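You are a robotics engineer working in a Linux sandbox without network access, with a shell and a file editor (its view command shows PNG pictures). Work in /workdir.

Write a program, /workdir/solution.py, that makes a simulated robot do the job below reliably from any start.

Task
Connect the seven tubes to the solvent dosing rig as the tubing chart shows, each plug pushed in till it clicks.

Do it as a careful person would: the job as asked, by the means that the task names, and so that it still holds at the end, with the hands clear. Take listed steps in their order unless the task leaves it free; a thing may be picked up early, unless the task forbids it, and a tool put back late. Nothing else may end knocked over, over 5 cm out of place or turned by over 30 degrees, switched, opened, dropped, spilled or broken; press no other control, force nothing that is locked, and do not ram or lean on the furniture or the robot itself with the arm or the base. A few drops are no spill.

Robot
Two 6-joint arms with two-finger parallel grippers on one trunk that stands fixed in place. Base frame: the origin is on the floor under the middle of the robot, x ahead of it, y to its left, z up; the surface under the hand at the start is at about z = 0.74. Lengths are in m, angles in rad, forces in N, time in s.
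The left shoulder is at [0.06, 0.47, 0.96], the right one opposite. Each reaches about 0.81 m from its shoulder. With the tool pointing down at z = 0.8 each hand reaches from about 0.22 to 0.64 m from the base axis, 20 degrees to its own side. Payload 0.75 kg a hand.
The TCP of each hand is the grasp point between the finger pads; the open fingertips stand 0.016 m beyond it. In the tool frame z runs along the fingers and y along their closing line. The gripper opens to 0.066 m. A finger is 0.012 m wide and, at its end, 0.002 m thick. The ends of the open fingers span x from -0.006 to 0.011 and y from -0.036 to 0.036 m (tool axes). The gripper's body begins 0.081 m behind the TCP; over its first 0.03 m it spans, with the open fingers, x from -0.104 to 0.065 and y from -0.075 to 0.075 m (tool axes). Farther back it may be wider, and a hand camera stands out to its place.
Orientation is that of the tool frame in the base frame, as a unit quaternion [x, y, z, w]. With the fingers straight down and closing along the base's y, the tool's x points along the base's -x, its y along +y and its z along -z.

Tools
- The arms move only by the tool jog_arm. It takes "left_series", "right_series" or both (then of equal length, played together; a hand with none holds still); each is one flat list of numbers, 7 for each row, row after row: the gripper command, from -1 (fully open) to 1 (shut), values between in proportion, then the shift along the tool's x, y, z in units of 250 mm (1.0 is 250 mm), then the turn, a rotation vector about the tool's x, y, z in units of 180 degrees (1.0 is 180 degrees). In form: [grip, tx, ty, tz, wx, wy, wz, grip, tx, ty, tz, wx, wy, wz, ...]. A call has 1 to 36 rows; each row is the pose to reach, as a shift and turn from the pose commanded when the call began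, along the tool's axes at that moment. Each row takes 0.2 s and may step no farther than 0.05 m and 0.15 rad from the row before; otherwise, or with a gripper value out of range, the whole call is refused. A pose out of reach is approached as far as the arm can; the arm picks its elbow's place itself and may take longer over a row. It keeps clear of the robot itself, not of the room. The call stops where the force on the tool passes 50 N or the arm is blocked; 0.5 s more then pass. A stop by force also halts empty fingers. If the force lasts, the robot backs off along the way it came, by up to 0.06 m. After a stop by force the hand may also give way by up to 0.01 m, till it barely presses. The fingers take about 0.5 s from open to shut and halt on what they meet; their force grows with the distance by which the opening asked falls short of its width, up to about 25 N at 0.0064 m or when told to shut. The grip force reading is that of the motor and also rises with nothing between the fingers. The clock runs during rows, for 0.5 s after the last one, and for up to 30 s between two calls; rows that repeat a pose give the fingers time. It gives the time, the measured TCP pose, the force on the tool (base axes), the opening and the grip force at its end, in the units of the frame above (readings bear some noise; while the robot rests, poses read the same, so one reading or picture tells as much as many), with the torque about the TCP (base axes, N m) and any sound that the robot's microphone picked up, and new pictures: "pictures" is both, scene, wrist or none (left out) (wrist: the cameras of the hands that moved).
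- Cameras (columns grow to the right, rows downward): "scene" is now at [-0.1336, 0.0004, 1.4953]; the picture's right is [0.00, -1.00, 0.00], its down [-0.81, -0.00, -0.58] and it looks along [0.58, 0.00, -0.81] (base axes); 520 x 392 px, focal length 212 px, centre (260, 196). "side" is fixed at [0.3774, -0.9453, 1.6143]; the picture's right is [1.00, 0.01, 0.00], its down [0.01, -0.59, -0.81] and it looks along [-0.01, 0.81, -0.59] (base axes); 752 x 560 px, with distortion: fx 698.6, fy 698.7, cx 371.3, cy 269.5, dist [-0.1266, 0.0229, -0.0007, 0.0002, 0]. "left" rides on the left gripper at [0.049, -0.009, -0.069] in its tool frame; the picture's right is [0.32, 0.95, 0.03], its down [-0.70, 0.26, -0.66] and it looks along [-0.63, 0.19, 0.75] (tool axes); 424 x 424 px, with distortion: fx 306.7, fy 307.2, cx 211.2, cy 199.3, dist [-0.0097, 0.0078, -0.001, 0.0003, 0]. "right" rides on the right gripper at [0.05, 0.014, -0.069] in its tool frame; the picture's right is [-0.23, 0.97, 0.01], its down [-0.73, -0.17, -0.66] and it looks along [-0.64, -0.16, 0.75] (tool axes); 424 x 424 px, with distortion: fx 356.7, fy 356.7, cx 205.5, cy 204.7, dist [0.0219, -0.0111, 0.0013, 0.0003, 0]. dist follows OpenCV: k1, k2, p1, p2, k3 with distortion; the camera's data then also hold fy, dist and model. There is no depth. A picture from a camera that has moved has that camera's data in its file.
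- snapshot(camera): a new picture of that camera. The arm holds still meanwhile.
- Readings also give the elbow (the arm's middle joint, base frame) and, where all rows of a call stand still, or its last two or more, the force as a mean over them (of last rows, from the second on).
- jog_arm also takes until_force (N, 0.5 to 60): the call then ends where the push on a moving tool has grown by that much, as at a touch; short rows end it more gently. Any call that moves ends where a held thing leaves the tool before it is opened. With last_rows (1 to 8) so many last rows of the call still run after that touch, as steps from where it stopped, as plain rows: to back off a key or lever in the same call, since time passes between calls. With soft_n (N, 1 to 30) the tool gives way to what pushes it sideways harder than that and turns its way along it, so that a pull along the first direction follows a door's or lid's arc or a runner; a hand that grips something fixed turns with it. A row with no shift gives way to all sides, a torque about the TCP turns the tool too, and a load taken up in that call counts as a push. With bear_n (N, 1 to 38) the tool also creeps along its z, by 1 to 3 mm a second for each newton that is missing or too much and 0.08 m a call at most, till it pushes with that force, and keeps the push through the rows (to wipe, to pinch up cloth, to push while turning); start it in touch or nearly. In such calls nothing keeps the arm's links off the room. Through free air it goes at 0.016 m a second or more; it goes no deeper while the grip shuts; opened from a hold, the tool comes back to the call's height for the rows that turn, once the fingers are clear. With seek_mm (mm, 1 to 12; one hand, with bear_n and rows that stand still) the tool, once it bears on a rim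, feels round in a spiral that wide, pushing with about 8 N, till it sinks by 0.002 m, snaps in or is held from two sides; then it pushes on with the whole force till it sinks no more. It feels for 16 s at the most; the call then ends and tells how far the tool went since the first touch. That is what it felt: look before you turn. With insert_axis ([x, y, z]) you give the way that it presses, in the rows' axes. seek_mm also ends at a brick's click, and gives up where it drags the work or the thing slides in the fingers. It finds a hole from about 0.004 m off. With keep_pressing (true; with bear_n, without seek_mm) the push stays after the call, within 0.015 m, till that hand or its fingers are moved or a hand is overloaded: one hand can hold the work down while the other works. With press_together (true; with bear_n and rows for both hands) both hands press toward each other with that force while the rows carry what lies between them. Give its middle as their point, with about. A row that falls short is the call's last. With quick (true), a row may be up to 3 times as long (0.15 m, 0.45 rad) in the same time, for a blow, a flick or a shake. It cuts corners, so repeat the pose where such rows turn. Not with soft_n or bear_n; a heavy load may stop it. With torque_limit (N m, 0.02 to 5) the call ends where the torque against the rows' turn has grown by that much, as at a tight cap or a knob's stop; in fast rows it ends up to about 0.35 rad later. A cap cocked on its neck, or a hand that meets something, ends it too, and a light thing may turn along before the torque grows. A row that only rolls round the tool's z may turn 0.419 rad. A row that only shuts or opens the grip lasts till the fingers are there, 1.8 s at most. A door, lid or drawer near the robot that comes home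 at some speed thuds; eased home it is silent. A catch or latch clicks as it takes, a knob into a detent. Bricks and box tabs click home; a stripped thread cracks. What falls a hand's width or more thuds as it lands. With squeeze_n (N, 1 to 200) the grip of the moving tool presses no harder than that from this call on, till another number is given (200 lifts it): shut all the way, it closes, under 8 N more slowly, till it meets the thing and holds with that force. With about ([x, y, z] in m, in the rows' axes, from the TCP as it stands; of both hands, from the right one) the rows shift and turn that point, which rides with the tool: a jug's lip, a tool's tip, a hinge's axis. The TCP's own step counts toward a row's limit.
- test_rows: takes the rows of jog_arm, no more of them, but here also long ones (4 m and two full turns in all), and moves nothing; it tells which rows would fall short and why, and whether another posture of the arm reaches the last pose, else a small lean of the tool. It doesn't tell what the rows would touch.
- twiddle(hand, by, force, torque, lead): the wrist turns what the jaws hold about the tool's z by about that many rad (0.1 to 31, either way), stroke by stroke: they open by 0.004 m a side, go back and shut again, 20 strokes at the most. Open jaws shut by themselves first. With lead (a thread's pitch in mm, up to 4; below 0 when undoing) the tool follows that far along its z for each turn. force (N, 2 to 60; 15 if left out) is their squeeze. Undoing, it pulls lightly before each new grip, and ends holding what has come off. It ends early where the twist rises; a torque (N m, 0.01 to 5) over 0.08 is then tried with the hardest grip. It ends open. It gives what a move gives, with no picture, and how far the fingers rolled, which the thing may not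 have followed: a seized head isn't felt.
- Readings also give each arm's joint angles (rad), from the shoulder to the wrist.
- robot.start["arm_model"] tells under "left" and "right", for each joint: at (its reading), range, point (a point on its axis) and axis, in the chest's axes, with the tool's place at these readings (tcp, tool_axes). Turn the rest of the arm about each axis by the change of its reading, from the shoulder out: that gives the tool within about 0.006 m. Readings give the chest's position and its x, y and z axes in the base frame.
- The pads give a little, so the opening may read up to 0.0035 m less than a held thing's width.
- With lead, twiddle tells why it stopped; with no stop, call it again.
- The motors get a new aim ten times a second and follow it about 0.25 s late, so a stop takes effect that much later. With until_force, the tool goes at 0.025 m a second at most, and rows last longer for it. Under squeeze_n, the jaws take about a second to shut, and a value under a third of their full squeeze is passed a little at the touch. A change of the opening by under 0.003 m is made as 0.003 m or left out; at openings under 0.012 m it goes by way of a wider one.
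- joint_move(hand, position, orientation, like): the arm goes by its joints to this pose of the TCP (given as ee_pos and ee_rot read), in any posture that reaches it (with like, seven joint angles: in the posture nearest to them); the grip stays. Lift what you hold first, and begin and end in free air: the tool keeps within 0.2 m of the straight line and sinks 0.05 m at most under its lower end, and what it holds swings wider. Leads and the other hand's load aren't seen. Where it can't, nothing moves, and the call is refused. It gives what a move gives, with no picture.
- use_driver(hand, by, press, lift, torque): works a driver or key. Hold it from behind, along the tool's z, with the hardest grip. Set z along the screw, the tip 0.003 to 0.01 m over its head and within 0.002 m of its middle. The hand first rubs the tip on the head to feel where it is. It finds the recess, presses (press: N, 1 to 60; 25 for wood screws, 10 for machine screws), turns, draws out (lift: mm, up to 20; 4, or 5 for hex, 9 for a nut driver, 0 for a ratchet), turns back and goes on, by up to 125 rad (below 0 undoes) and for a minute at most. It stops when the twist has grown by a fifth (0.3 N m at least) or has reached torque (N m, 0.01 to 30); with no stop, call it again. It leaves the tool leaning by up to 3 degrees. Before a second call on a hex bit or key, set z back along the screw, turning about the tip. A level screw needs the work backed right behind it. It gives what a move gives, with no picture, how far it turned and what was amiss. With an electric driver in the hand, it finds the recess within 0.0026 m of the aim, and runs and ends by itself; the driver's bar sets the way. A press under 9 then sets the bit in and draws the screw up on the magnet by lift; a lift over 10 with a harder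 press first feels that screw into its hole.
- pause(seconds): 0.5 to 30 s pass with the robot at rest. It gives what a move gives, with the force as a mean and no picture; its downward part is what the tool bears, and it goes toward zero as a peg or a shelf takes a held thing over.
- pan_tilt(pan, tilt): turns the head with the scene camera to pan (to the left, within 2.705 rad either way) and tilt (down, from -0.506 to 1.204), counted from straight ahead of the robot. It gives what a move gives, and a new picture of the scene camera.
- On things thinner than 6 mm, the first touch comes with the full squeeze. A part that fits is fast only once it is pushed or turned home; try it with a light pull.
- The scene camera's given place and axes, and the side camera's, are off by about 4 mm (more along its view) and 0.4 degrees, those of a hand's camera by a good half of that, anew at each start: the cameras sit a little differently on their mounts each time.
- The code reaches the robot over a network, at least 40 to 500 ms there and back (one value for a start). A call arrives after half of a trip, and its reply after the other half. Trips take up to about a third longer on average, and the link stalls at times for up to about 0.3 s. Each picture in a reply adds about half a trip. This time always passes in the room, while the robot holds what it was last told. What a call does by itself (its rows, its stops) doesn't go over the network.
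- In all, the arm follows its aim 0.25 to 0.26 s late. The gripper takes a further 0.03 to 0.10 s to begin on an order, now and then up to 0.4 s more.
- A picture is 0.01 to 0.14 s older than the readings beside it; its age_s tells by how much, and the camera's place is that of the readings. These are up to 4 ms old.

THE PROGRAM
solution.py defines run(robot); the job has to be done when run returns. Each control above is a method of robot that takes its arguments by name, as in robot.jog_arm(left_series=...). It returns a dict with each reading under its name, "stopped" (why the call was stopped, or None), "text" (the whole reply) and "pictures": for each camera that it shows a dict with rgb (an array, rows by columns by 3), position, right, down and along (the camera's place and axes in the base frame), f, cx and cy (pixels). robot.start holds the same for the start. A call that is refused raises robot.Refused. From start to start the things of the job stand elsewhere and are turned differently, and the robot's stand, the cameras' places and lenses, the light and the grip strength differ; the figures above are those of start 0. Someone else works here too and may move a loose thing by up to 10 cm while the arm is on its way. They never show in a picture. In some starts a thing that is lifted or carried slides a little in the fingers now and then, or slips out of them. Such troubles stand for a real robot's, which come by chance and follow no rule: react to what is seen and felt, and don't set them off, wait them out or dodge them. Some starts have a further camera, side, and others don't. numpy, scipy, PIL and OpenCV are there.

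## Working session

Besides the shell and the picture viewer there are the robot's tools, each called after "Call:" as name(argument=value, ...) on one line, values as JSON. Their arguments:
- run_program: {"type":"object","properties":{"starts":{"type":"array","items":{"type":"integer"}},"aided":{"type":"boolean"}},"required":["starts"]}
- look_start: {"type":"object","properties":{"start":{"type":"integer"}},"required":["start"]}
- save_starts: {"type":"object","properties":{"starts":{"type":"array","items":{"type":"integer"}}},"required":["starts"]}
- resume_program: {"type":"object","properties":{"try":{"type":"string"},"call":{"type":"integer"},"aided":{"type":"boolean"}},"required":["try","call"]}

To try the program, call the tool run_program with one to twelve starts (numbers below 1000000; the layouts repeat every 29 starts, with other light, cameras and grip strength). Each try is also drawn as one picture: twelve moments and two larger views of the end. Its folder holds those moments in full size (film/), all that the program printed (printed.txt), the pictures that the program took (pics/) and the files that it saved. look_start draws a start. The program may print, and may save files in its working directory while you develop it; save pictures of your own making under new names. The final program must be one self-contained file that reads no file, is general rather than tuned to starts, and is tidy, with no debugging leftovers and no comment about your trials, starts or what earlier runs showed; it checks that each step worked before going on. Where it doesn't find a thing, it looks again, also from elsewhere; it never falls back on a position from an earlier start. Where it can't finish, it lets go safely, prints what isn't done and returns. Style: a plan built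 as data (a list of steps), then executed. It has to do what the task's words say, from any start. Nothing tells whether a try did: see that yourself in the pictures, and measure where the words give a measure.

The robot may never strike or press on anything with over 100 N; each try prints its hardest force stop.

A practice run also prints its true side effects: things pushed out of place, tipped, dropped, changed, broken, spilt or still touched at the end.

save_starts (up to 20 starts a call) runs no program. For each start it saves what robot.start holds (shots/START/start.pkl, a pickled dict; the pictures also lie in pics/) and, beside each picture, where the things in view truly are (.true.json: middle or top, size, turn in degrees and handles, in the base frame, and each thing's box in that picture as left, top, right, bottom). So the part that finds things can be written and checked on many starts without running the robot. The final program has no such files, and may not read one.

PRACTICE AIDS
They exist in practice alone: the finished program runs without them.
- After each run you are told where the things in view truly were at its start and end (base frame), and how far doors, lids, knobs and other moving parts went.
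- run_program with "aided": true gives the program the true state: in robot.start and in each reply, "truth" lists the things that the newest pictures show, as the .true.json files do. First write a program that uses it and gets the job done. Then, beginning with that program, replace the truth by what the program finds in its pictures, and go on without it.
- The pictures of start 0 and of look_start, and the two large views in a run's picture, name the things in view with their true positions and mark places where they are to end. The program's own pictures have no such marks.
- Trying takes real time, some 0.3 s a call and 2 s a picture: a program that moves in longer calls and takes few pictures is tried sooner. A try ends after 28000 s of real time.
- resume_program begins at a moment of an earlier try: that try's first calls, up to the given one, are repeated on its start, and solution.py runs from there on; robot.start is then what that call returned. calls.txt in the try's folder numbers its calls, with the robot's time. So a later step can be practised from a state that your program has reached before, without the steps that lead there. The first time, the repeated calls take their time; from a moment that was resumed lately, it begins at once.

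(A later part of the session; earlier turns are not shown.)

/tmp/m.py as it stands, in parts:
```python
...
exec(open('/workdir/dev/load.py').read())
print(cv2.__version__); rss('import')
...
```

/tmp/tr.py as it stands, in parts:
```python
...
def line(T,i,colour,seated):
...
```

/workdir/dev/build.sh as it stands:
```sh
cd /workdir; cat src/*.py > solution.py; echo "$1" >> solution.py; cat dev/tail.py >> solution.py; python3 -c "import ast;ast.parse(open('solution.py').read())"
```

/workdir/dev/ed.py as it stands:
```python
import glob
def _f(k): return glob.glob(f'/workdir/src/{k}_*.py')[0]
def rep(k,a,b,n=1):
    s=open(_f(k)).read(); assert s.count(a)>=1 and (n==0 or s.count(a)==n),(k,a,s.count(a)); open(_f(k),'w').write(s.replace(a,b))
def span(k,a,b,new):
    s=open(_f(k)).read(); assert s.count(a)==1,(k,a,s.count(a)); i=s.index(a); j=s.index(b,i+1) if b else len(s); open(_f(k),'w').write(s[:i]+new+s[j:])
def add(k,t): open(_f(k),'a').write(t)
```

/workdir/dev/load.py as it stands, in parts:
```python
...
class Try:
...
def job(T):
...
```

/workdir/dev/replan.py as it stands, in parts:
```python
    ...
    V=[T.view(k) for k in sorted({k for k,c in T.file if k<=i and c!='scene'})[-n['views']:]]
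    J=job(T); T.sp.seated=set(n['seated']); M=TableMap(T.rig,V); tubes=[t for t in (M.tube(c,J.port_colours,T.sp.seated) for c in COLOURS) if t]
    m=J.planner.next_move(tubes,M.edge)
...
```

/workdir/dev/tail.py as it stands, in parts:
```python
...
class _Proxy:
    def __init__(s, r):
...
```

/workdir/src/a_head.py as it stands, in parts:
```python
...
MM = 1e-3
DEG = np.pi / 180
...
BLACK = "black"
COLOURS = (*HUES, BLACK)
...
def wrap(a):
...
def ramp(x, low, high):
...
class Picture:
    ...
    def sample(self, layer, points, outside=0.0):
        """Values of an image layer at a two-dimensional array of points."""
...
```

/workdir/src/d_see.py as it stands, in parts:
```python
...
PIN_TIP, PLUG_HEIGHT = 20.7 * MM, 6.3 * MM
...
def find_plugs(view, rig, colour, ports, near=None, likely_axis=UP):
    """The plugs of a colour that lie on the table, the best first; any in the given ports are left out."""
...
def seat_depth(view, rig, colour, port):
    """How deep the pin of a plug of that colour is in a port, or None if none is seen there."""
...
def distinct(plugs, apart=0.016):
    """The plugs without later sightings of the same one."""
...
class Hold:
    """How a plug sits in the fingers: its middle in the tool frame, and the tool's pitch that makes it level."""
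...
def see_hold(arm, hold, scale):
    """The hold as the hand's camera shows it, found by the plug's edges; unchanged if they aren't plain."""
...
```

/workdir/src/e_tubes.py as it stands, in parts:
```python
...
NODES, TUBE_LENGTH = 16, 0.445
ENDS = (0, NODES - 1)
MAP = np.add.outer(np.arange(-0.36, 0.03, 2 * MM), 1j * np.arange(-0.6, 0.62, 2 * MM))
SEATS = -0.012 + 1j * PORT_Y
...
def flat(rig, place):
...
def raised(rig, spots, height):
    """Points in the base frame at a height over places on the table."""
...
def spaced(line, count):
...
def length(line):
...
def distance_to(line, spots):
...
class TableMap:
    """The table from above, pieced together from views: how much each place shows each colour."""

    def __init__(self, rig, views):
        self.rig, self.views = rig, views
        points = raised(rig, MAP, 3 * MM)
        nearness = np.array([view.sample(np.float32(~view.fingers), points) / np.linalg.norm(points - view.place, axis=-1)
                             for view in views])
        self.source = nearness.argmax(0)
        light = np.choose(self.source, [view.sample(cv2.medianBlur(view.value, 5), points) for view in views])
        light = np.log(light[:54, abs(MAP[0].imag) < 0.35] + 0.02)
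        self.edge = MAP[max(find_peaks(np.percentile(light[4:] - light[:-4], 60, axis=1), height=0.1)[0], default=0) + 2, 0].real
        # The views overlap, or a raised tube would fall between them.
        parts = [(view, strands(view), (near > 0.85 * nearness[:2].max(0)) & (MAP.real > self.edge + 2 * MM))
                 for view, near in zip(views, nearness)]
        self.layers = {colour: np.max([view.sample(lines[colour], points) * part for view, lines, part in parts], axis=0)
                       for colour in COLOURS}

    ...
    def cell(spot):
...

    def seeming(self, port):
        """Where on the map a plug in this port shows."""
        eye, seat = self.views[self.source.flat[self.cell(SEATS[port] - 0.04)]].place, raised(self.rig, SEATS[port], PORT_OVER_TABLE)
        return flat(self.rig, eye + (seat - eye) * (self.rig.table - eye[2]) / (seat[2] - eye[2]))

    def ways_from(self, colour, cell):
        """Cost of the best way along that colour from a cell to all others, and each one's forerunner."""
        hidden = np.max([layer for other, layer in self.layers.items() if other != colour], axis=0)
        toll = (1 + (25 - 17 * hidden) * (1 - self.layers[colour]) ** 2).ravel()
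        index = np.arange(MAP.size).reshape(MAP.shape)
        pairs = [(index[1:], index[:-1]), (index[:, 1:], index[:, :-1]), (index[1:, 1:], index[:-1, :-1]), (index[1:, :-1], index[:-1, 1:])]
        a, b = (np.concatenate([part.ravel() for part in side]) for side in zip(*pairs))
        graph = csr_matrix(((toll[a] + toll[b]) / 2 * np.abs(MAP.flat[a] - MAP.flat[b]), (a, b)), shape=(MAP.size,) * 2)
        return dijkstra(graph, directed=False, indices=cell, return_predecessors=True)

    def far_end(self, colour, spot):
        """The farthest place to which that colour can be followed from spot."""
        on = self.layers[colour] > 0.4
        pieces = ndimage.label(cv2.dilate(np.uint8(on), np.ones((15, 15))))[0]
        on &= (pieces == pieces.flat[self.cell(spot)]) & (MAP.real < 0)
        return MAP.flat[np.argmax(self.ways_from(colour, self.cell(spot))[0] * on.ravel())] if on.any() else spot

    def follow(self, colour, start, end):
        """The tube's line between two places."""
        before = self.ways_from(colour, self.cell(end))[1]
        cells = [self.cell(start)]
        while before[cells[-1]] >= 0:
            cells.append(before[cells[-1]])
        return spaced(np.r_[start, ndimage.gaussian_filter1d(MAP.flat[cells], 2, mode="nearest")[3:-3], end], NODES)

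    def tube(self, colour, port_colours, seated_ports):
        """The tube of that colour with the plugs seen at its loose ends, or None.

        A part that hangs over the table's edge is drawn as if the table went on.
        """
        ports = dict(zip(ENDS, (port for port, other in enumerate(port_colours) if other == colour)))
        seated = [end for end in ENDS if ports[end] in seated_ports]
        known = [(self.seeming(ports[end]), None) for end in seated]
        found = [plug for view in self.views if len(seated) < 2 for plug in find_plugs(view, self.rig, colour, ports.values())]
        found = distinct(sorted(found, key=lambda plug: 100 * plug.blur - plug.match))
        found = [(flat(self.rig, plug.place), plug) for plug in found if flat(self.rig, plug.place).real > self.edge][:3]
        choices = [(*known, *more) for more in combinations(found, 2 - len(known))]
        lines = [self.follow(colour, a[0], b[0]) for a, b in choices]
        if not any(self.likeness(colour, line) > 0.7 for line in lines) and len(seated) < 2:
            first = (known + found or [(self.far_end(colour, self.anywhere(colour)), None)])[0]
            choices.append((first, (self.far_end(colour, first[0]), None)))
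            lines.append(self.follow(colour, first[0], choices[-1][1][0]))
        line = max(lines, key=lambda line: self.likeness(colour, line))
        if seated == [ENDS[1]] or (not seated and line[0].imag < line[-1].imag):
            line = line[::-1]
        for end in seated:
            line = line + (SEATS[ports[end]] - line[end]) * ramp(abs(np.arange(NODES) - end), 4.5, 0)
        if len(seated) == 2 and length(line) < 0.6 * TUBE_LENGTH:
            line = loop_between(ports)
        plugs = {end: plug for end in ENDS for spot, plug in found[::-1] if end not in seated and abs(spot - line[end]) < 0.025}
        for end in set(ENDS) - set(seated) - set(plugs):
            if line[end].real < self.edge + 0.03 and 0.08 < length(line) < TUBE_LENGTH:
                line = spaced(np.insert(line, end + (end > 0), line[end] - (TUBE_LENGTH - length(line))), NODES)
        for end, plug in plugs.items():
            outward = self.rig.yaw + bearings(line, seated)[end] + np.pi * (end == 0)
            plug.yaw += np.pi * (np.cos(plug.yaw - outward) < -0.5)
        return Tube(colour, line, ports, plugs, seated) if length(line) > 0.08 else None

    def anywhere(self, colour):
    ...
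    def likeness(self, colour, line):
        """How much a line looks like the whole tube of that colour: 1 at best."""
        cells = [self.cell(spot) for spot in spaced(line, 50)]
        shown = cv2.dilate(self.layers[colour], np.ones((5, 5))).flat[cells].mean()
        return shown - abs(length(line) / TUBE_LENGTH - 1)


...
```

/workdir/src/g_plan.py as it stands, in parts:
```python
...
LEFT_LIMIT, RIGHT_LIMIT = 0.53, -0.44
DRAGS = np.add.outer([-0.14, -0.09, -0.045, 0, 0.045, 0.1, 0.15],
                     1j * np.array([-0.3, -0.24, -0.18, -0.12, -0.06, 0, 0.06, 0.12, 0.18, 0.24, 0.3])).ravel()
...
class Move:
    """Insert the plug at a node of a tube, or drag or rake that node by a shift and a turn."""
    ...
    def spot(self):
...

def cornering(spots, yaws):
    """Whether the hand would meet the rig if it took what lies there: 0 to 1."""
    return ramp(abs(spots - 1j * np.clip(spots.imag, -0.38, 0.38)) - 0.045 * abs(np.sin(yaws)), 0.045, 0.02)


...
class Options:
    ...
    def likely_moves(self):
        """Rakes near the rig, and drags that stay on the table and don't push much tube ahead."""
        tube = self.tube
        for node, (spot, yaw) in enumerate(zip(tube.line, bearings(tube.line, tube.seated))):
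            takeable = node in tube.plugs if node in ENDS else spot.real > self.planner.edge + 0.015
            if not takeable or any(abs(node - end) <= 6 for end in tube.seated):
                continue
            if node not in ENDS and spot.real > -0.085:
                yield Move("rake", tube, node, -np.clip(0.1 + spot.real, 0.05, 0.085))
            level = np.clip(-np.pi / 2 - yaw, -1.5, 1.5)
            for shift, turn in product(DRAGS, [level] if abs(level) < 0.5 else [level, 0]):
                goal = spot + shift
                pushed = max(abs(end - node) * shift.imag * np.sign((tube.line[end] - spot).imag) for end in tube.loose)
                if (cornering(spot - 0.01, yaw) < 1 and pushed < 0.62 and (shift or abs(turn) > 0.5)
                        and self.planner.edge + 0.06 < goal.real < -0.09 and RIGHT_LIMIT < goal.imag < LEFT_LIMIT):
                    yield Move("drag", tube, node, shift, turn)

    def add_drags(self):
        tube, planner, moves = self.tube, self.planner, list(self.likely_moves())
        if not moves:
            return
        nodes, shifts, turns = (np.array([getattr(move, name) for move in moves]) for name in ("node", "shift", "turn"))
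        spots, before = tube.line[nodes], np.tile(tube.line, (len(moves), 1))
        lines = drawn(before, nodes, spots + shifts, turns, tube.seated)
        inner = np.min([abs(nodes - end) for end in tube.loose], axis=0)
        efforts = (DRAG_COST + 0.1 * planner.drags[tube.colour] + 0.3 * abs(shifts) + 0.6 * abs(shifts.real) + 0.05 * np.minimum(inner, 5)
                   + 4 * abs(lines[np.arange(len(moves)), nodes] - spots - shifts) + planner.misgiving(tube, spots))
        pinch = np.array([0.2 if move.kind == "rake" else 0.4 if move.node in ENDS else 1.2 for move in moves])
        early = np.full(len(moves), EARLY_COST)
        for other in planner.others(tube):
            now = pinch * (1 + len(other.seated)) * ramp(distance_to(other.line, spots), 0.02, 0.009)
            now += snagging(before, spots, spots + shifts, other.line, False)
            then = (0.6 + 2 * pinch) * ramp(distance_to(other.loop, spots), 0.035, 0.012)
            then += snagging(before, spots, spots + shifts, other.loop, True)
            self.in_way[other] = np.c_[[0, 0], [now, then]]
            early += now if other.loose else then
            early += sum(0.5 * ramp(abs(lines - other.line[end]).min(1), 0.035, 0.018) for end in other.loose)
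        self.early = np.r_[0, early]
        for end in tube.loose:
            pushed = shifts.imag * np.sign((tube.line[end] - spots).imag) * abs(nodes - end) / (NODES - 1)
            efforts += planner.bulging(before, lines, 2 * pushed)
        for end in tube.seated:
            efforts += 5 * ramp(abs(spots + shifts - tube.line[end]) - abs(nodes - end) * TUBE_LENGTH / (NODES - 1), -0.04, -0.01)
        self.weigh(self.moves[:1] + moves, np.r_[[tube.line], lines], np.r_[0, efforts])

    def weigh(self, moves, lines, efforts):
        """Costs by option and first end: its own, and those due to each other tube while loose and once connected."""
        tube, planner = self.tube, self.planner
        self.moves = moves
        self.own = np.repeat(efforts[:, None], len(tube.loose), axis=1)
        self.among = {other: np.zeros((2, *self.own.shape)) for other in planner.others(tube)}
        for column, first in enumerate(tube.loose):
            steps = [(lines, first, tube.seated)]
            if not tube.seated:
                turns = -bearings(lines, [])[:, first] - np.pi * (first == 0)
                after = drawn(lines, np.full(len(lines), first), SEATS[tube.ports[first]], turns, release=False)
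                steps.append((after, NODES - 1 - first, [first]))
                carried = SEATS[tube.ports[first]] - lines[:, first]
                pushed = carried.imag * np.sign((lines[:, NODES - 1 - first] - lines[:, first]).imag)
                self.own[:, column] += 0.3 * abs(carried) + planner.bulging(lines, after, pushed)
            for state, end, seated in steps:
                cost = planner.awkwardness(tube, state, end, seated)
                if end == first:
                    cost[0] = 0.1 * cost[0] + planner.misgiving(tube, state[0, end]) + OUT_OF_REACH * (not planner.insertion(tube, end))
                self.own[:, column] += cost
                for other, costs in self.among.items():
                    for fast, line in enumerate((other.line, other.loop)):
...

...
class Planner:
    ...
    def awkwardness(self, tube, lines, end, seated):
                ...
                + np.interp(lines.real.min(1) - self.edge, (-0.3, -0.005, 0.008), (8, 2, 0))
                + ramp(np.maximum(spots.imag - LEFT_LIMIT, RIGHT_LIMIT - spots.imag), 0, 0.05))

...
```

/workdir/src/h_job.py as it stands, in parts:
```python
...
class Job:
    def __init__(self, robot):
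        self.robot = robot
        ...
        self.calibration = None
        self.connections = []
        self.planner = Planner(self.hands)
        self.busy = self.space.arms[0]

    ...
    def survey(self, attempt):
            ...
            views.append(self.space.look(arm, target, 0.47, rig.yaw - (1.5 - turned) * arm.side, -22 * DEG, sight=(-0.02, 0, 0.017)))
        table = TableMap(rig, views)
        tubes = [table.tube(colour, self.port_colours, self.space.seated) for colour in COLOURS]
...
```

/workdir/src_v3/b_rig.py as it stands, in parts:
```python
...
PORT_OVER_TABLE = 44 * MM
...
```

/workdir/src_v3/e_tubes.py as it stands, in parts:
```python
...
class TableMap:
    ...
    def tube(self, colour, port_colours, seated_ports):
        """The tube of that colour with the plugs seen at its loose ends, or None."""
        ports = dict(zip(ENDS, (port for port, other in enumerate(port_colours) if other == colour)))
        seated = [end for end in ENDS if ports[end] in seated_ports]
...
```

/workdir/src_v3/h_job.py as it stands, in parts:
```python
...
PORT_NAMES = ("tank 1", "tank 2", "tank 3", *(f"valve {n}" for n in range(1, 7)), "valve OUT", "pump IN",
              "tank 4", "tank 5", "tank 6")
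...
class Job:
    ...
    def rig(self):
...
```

View /workdir/v/a.png

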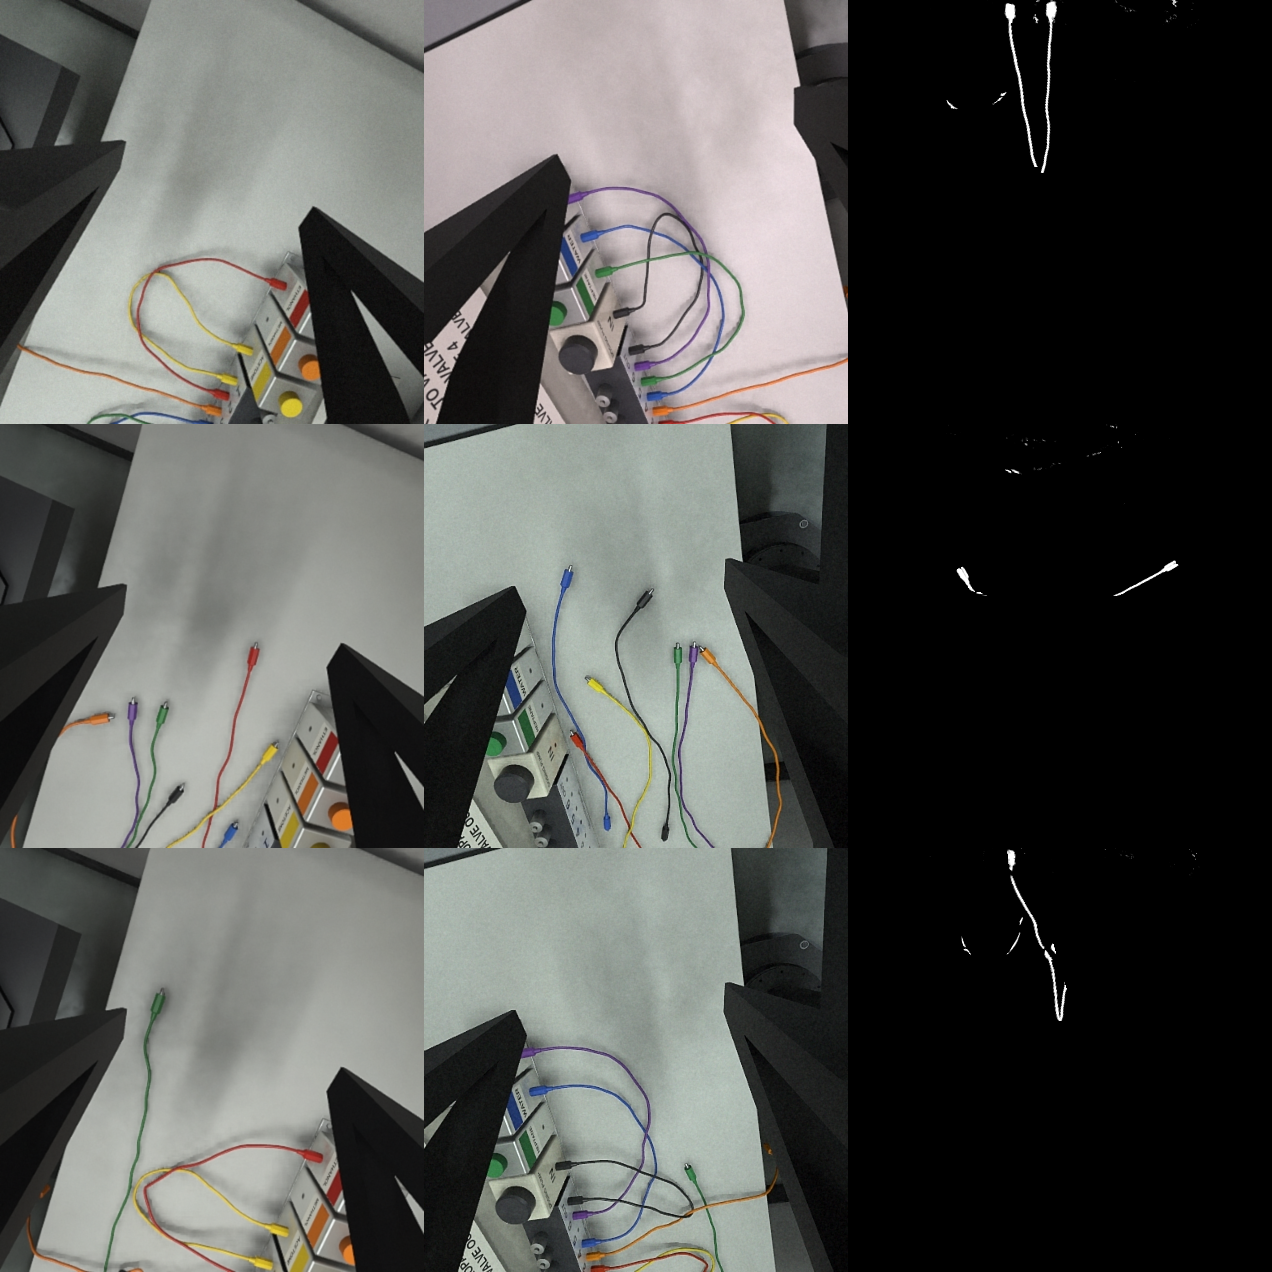

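```bash
cd /workdir; cat > /tmp/ed3.py <<'E'
exec(open('/workdir/dev/ed.py').read())
span('e','    def __init__(self, rig, views):','        # The views overlap','''    def __init__(self, rig, views, edges):
        """The table's front edge as seen in these views is added to edges, the list of earlier sightings."""
        self.rig, self.views = rig, views
        points = raised(rig, MAP, 3 * MM)
        nearness = np.array([view.sample(np.float32(~view.fingers), points) / np.linalg.norm(points - view.place, axis=-1)
                             for view in views])
        self.source = nearness.argmax(0)
        light = np.choose(self.source, [view.sample(cv2.medianBlur(view.value, 5), points) for view in views])
        light = np.log(light[:54, abs(MAP[0].imag) < 0.35] + 0.02)
        edges.append(MAP[max(find_peaks(np.percentile(light[4:] - light[:-4], 60, axis=1), height=0.1)[0], default=0) + 2, 0].real)
        self.edge = np.median(edges)
''')
rep('e','''        toll = (1 + (25 - 17 * hidden) * (1 - self.layers[colour]) ** 2).ravel()''','''        toll = (1 + (25 - 17 * hidden) * (1 - self.chances(colour)) ** 2).ravel()''')
rep('e','''    def ways_from(self''','''    def chances(self, colour):
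        """How likely the tube of that colour is at each place; beyond the edge it can't be seen."""
        return np.maximum(self.layers[colour], 0.7 * (MAP.real < self.edge))

    def ways_from(self''')
rep('e','cv2.dilate(self.layers[colour], np.ones((5, 5))).flat','cv2.dilate(self.chances(colour), np.ones((5, 5))).flat')
span('e','    def far_end','    def follow','''    def far_end(self, colour, spot):
        """The farthest place to which that colour can be followed from spot."""
        on = self.layers[colour] > 0.4
        pieces = ndimage.label(cv2.dilate(np.uint8(on | (abs(MAP - spot) < 0.03)), np.ones((15, 15))))[0]
        on &= (pieces == pieces.flat[self.cell(spot)]) & (MAP.real < 0)
        far = np.minimum(self.ways_from(colour, self.cell(spot))[0], 1.5 * abs(MAP - spot).ravel())
        return MAP.flat[np.argmax(far * on.ravel())] if on.any() else spot

''')
span('e','    def seeming','    def chances','''    def seeming(self, colour, port):
        """Where on the map the plug in this port shows."""
        seat = raised(self.rig, SEATS[port], PORT_OVER_TABLE)
        eyes = sorted((view.place for view in self.views), key=lambda eye: np.linalg.norm(eye - seat))
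        spots = [flat(self.rig, eye + (seat - eye) * (self.rig.table - eye[2]) / (seat[2] - eye[2])) for eye in eyes]
        return max(spots, key=lambda spot: self.layers[colour][abs(MAP - spot + 0.03) < 0.025].sum() > 15)

''')
rep('e','''        self.source = nearness.argmax(0)
        light = np.choose(self.source, [''','''        light = np.choose(nearness.argmax(0), [''')
rep('e','self.seeming(ports[end])','self.seeming(colour, ports[end])')
rep('h','TableMap(rig, views)','TableMap(rig, views, self.edges)',2)
rep('h','        self.connections = []\n','        self.connections = []\n        self.edges = []\n')
rep('g','+ ramp(np.maximum(spots.imag - LEFT_LIMIT, RIGHT_LIMIT - spots.imag), 0, 0.05))','+ np.interp(np.maximum(spots.imag - LEFT_LIMIT, RIGHT_LIMIT - spots.imag), (0, 0.05, 0.3), (0, 1, 12)))')
span('g','            for shift, turn in product(DRAGS','    def add_drags','''            shifts = np.unique(np.maximum(DRAGS.real, self.planner.edge + 0.055 - spot.real) + 1j * DRAGS.imag)
            for shift, turn in product(shifts, [level] if abs(level) < 0.5 else [level, 0]):
                goal = spot + shift
                pushed = max(abs(end - node) * shift.imag * np.sign((tube.line[end] - spot).imag) for end in tube.loose)
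                if (cornering(spot - 0.01, yaw) < 1 and pushed < 0.62 and (abs(shift) > 0.03 or abs(turn) > 0.5)
                        and goal.real < -0.09 and RIGHT_LIMIT < goal.imag < LEFT_LIMIT):
                    yield Move("drag", tube, node, shift, turn)

''')
rep('g','''pushed = max(abs(end - node) * shift.imag * np.sign((tube.line[end] - spot).imag) for end in tube.loose)''','''pushed = max(abs(end - node) * ahead(shift, tube.line[end] - spot) for end in tube.loose)''')
rep('g','''            pushed = shifts.imag * np.sign((tube.line[end] - spots).imag) * abs(nodes - end) / (NODES - 1)
''','''            pushed = ahead(shifts, tube.line[end] - spots) * abs(nodes - end) / (NODES - 1)
''')
rep('g','''carried.imag * np.sign((lines[:, NODES - 1 - first] - lines[:, first]).imag)''','''ahead(carried, lines[:, NODES - 1 - first] - lines[:, first])''')
rep('g','def cornering(','''def ahead(shifts, chords):
    """How far shifts along the rig go toward the rest of a tube, which lies along chords."""
    return shifts.imag * np.clip(2 * np.sin(np.angle(chords)), -1, 1)


def cornering(''')
E
python3 /tmp/ed3.py; sed -i 's/M=TableMap(T.rig,V);/M=TableMap(T.rig,V,[float(l.split()[-1]) for l in T.out if "survey" in l]);/' dev/replan.py;  python3 dev/replan.py 3 013_start6 354 376 378 380 013_start7 24 388 410 454 480 536 013_start1 339 438
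```

```text
    plan ora*0:0.34
013_start6 354 red46 ora46 yel44 gre46 blu46 pur46 bla44 -0.32 ('drag', 'orange', 0, np.complex128(0.06j), 'left')
    plan ora*0:1.74
013_start6 376 red46 ora44? yel44 gre46 blu46 pur46 bla44 -0.32 ('drag', 'orange', 6, np.complex128(0.15+0j), 'left')
    plan ora*0:0.44
013_start6 378 red46 ora20? yel44 gre46 blu46 pur46 bla45 -0.32 ('drag', 'orange', 3, np.complex128(0j), 'left')
    plan ora*0:0.33
013_start6 380 red47 ora36? yel44 gre46 blu46 pur46 bla45 -0.32 ('drag', 'orange', 1, np.complex128(0.03+0j), 'left')
    plan yel*0:0.76 red*0:0.79 blu*0:1.31 pur15:0.09 gre*0:0.36 bla*15:0.57 ora0:0.33
013_start7 24 red46 ora45 yel46 gre46 blu46 pur46 bla47 -0.32 ('drag', 'blue', 15, np.complex128(-0.04-0.06j), 'right')
    plan gre*0:0.52 bla*!15:0.69 ora0:0.33
013_start7 388 red46 ora46 yel44 gre46 blu46 pur46 bla47 -0.32 ('drag', 'black', 14, np.complex128(-0.18j), 'left')
    plan ora*0:2.95 gre*0:0.50 bla*!15:0.67
013_start7 410 red47 ora44? yel44 gre47 blu46 pur46 bla47 -0.32 ('drag', 'orange', 6, np.complex128(0.15+0j), 'left')
    plan ora*0:0.92 gre*15:0.58
013_start7 454 red47 ora44? yel44 gre46 blu46 pur46 bla44 -0.32 ('drag', 'orange', 5, np.complex128(0.15+0j), 'left')
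    plan ora*0:2.28 gre*15:0.40
013_start7 480 red46 ora44? yel44 gre46 blu46 pur46 bla46 -0.32 ('drag', 'orange', 6, np.complex128(0.15+0j), 'left')
013_start7 536 red46 yel44 gre47 blu46 pur46 bla44 -0.32 None
    plan ora*0:11.34
013_start1 339 red45 ora47 yel44 gre44 blu42 pur44 bla44 -0.304 ('drag', 'orange', 4, np.complex128(-0.14+0j), 'left')
    plan ora*15:4.13
013_start1 438 red45 ora44 yel44 gre43 blu42 pur44 bla44 -0.304 ('drag', 'orange', 3, np.complex128(-0.02+0j), 'left')
```

View /workdir/v/a.png

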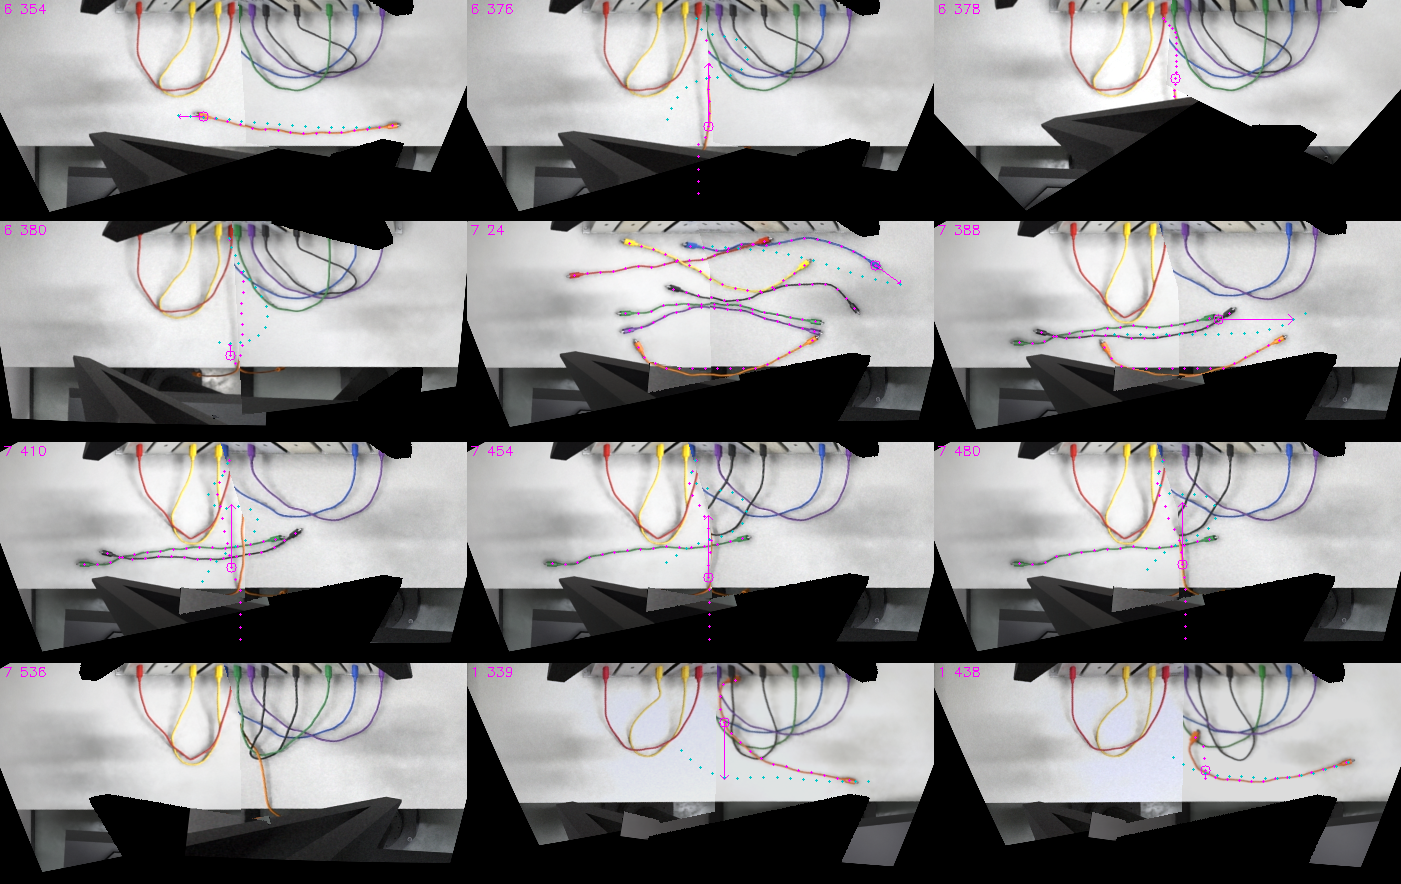

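```bash
cd /workdir; cat > /tmp/ed4.py <<'E'
exec(open('/workdir/dev/ed.py').read())
span('e','    def far_end','    def follow','''    def far_ends(self, colour, spot):
        """For each of the largest stretches of that colour, its place farthest from spot."""
        on = (self.layers[colour] > 0.4) & (MAP.real < 0)
        stretches = ndimage.label(cv2.dilate(np.uint8(on), np.ones((15, 15))))[0] * on
        far = np.minimum(self.ways_from(colour, self.cell(spot))[0].reshape(MAP.shape), 1.5 * abs(MAP - spot))
        return [MAP.flat[np.argmax(far * (stretches == label))] for label, _ in Counter(stretches[on]).most_common(3)] or [spot]

    def with_overhang(self, line):
        """A line that breaks off at the table's edge, drawn on to full length as if the table went on."""
        missing = TUBE_LENGTH - length(line)
        return spaced(np.r_[line, line[-1] - missing], NODES) if line[-1].real < self.edge + min(0.045, missing) else line

''')
span('e','        """The tube of that colour with the plugs seen','        ports = dict','''        """The tube of that colour with the plugs seen at its loose ends, or None."""
''')
span('e','        known = [(self.seeming','        line = max(lines','''        found = [plug for view in self.views if len(seated) < 2 for plug in find_plugs(view, self.rig, colour, ports.values())]
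        found = distinct(sorted(found, key=lambda plug: 100 * plug.blur - plug.match))
        found = [(flat(self.rig, plug.place), plug) for plug in found if flat(self.rig, plug.place).real > self.edge][:3]
        seats, spots = [self.seeming(colour, ports[end]) for end in seated], [spot for spot, _ in found]
        lines = [self.follow(colour, *seats, *more) for more in combinations(spots, 2 - len(seats))]
        if not any(self.likeness(colour, line) > 0.7 for line in lines) and len(seated) < 2:
            first = (seats + spots or self.far_ends(colour, self.anywhere(colour)))[0]
            lines += [self.with_overhang(self.follow(colour, first, last)) for last in self.far_ends(colour, first)]
''')
span('e','        for end in set(ENDS) - set(seated)','        for end, plug in plugs.items','')
rep('g','''    return shifts.imag * np.clip(2 * np.sin(np.angle(chords)), -1, 1)''','''    return shifts.imag * np.interp(np.sin(np.angle(chords)), (-0.7, -0.3, 0.3, 0.7), (-1, 0, 0, 1))''')
rep('g','''            efforts += 5 * ramp(abs(spots + shifts - tube.line[end]) - abs(nodes - end) * TUBE_LENGTH / (NODES - 1), -0.04, -0.01)''',
'''            slack = abs(nodes - end) * TUBE_LENGTH / (NODES - 1) - abs(spots + shifts - tube.line[end])
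            efforts += 5 * ramp(slack, 0.04, 0.01) + ramp(slack / abs(nodes - end), 0.012, 0.018) * (inner > 0)''')
E
python3 /tmp/ed4.py; python3 dev/replan.py 3 013_start6 376 380 013_start7 410 454 480 536
```

```text
    plan ora*0:1.93
013_start6 376 red46 ora42? yel44 gre46 blu46 pur46 bla44 -0.32 ('drag', 'orange', 6, np.complex128(0.1+0j), 'left')
    plan ora*0:0.33
013_start6 380 red47 ora36? yel44 gre46 blu46 pur46 bla45 -0.32 ('drag', 'orange', 1, np.complex128(0.03+0j), 'left')
    plan ora*0:2.18 gre*0:0.50 bla*!15:0.67
013_start7 410 red47 ora42? yel44 gre47 blu46 pur46 bla47 -0.32 ('drag', 'orange', 5, np.complex128(0.1-0.06j), 'left')
    plan ora*0:0.81 gre*15:0.58
013_start7 454 red47 ora41? yel44 gre46 blu46 pur46 bla44 -0.32 ('drag', 'orange', 4, np.complex128(0.1+0j), 'left')
    plan ora*0:1.28 gre*15:0.40
013_start7 480 red46 ora41? yel44 gre46 blu46 pur46 bla46 -0.32 ('drag', 'orange', 4, np.complex128(0.1+0j), 'left')
    plan ora*0:3.45
013_start7 536 red46 ora41? yel44 gre47 blu46 pur46 bla44 -0.32 ('drag', 'orange', 2, np.complex128(0.01+0.12j), 'left')
```

View /workdir/v/a.png

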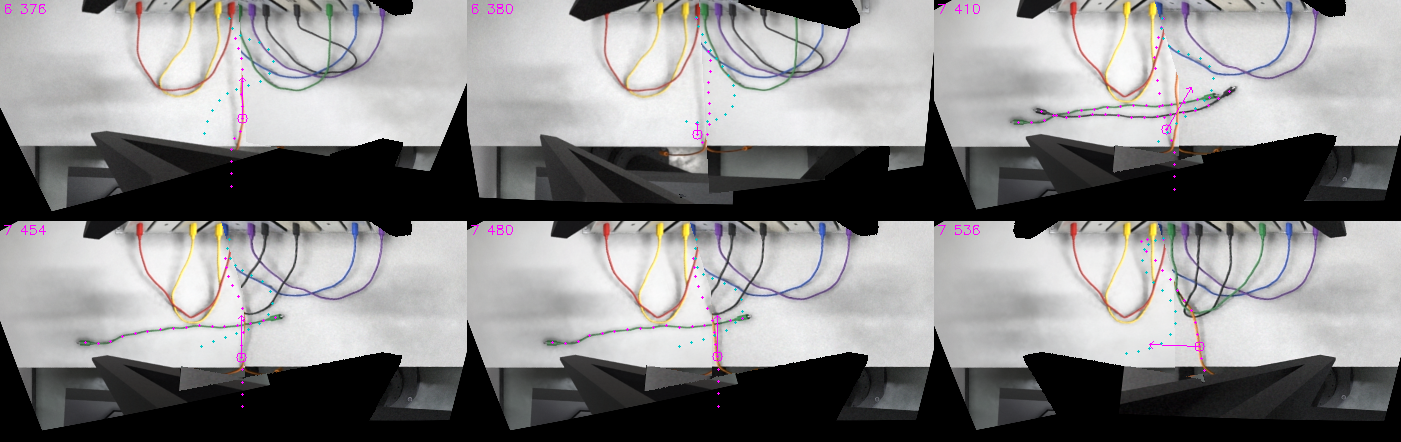

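```bash
cd /workdir; sed -i 's/TableMap(T.rig,V)/TableMap(T.rig,V,[])/' /tmp/m.py; python3 /tmp/m.py | tr '\n' ';'; cat > dev/regress.py <<'E'
exec(open('/workdir/dev/load.py').read())
import re
D=[];C=[];H=[]
for d in sorted(glob.glob(f'runs/{sys.argv[1]}*/log.pkl')):
    T=Try(d.split('/')[1])
    for l in T.out:
        m=re.match(r'\[(\d+) \S+ depth (\w+) tube to (.*) (\S+)$',l)
        if m:
            x=seat_depth(T.view(int(m[1])),T.rig,m[2],PORT_NAMES.index(m[3])); D.append(x or -1)
            if x is None or m[4]=='None' or abs(x*1e3-float(m[4]))>1 or x<0.0075: print(T.name,l,x and round(x*1e3,1))
        m=re.match(r'\[(\d+) \S+ (close black.*match [\d.]+|SETBACK black the tube isn)',l)
        if m:
            i=int(m[1]); mv=[n for n in T.notes if n[1]=='MOVE' and n[0]<=i][-1][2]; old=[n[2] for n in T.notes if n[1]=='close' and n[0]==i]
            p=find_plugs(T.view(i),T.rig,BLACK,[9,10],raised(T.rig,mv['spot'],PLUG_HEIGHT))
            if old and p: C.append([np.linalg.norm(p[0].place-old[0]['place'])*1e3,abs(wrap(p[0].yaw-old[0]['yaw']))/DEG,p[0].match])
            else: print(T.name,l,[round(q.match,2) for q in p])
    for i,k,n in T.notes:
        if k=='held' and n['hold']['colour']==BLACK:
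            v=T.view(i); a=[a for a in T.sp.arms if (i,a.name) in T.file][0]; h=see_hold(a,Hold(**n['before']),T.rig.scale); H.append([np.linalg.norm(h.middle-n['hold']['middle'])*1e3,abs(h.pitch-n['hold']['pitch'])/DEG])
for A in (np.array(D)*1e3,C,H): print(np.percentile(A,[0,5,50,95,100],axis=0).T)
E
python3 dev/regress.py 013
```

```text
4.12.0;import 123 121;log 135 136;views 159 159;map 193 193;tubes 211 197;plan 211 198;hold 226 200;spot 226 203;lock 240 203;013_start12 [469 1152.3] depth black tube to pump IN None None
013_start26 [223 600.9] SETBACK black the tube isn't where it was seen [np.float64(0.84)]
013_start26 [229 634.2] SETBACK black the tube isn't where it was seen [np.float64(0.84)]
013_start27 [476 1300.2] depth red tube to valve 2 0.1 6.6
013_start27 [477 1302.2] depth red tube to valve 2 0.8 9.8
013_start27 [478 1305.2] depth red tube to valve 2 None 8.7
013_start3 [43 145.8] SETBACK black the tube isn't where it was seen [np.float64(0.81)]
013_start6 [382 951.1] depth orange tube to tank 2 None None
[-1000.        8.169     9.452    10.267    11.272]
[[0.002 0.005 0.113 0.375 0.451]
 [0.001 0.004 0.069 0.854 1.09 ]
 [0.732 0.825 0.889 0.936 0.96 ]]
[[0.    0.    0.2   2.1   2.807]
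 [0.    0.    0.    0.8   1.6  ]]
```

```bash
cd /workdir; cat > dev/retrace.py <<'E'
exec(open('/workdir/dev/load.py').read())
n_=0
for d in sorted(glob.glob(f'runs/{sys.argv[1]}*/log.pkl')):
    T=Try(d.split('/')[1]); J=job(T); E=[]
    for i,k,n in [n for n in T.notes if n[1]=='survey'][int(sys.argv[2])::int(sys.argv[3])]:
        V=[T.view(k) for k in sorted({k for k,c in T.file if k<=i and c!='scene'})[-n['views']:]]
        M=TableMap(T.rig,V,E); n_+=1
        for c in COLOURS:
            t=M.tube(c,J.port_colours,n['seated']); o=n['lines'].get(c)
            if t is None or o is None: print(T.name,i,c,'new',t is not None,'old',o is not None); continue
            dev=distance_to(o,t.line).max()
            if dev>(0.02 if t.loose else 0.045) or len(t.plugs)<len(t.loose): print(T.name,i,c,'loose',len(t.loose),len(t.plugs),'dev %.3f len %.2f -> %.2f'%(dev,length(o),length(t.line)))
print(n_)
E
time python3 dev/retrace.py 013 0 3
```

```text
013_start1 442 orange loose 2 2 dev 0.027 len 0.45 -> 0.44
013_start12 267 green loose 0 0 dev 0.049 len 0.58 -> 0.47
013_start15 26 orange loose 2 1 dev 0.003 len 0.45 -> 0.45
013_start23 137 yellow loose 1 1 dev 0.030 len 0.37 -> 0.40
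013_start26 24 orange new True old False
013_start26 54 orange new True old False
013_start26 104 orange new True old False
013_start26 153 orange new True old False
013_start26 221 orange new True old False
013_start26 244 orange new True old False
013_start26 300 orange new True old False
013_start26 300 green loose 2 1 dev 0.003 len 0.46 -> 0.46
013_start26 363 orange new True old False
013_start26 428 orange new True old False
013_start26 428 green loose 0 0 dev 0.050 len 0.43 -> 0.45
013_start26 454 green loose 0 0 dev 0.049 len 0.43 -> 0.45
013_start27 79 black loose 1 1 dev 0.047 len 0.45 -> 0.47
013_start27 152 green loose 0 0 dev 0.049 len 0.44 -> 0.51
013_start27 211 green loose 0 0 dev 0.051 len 0.44 -> 0.51
013_start27 272 green loose 0 0 dev 0.061 len 0.44 -> 0.51
013_start27 335 green loose 0 0 dev 0.053 len 0.44 -> 0.54
013_start3 128 blue loose 1 1 dev 0.036 len 0.43 -> 0.48
013_start3 293 green loose 0 0 dev 0.059 len 0.42 -> 0.46
013_start4 66 yellow loose 2 1 dev 0.016 len 0.47 -> 0.48
013_start4 189 black loose 1 1 dev 0.051 len 0.48 -> 0.56
013_start6 193 black loose 0 0 dev 0.089 len 0.45 -> 0.44
013_start6 376 orange new True old False
013_start6 384 orange new True old False
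013_start6 390 orange new True old False
013_start7 24 orange new True old False
013_start7 70 orange new True old False
013_start7 131 red loose 1 1 dev 0.032 len 0.46 -> 0.45
013_start7 131 orange new True old False
013_start7 178 orange new True old False
013_start7 217 orange new True old False
013_start7 284 orange loose 2 2 dev 0.300 len 0.14 -> 0.46
013_start7 375 orange new True old False
013_start7 432 orange loose 1 1 dev 0.076 len 0.27 -> 0.38
013_start7 480 orange new True old False
013_start7 480 black loose 0 0 dev 0.080 len 0.44 -> 0.46
013_start7 536 orange new True old False
97
real	5m14.374s
user	5m16.562s
sys	0m1.430s
```

```bash
cd /workdir; bash dev/build.sh "
MOST_ROUNDS=42
_nm=Planner.next_move
def _forced(self,tubes,edge):
    o=self.hands.space.rig.origin[:2]
    if not self.tried and min(np.linalg.norm(o-p) for p in ((0.5409,0.1606),(0.5671,0.1662)))<0.003:
        self.tubes,self.edge=tubes,edge
        return self.insertion([t for t in tubes if t.colour=='orange'][0],15)
    return _nm(self,tubes,edge)
Planner.next_move=_forced
"
```

```text
(no output)
```

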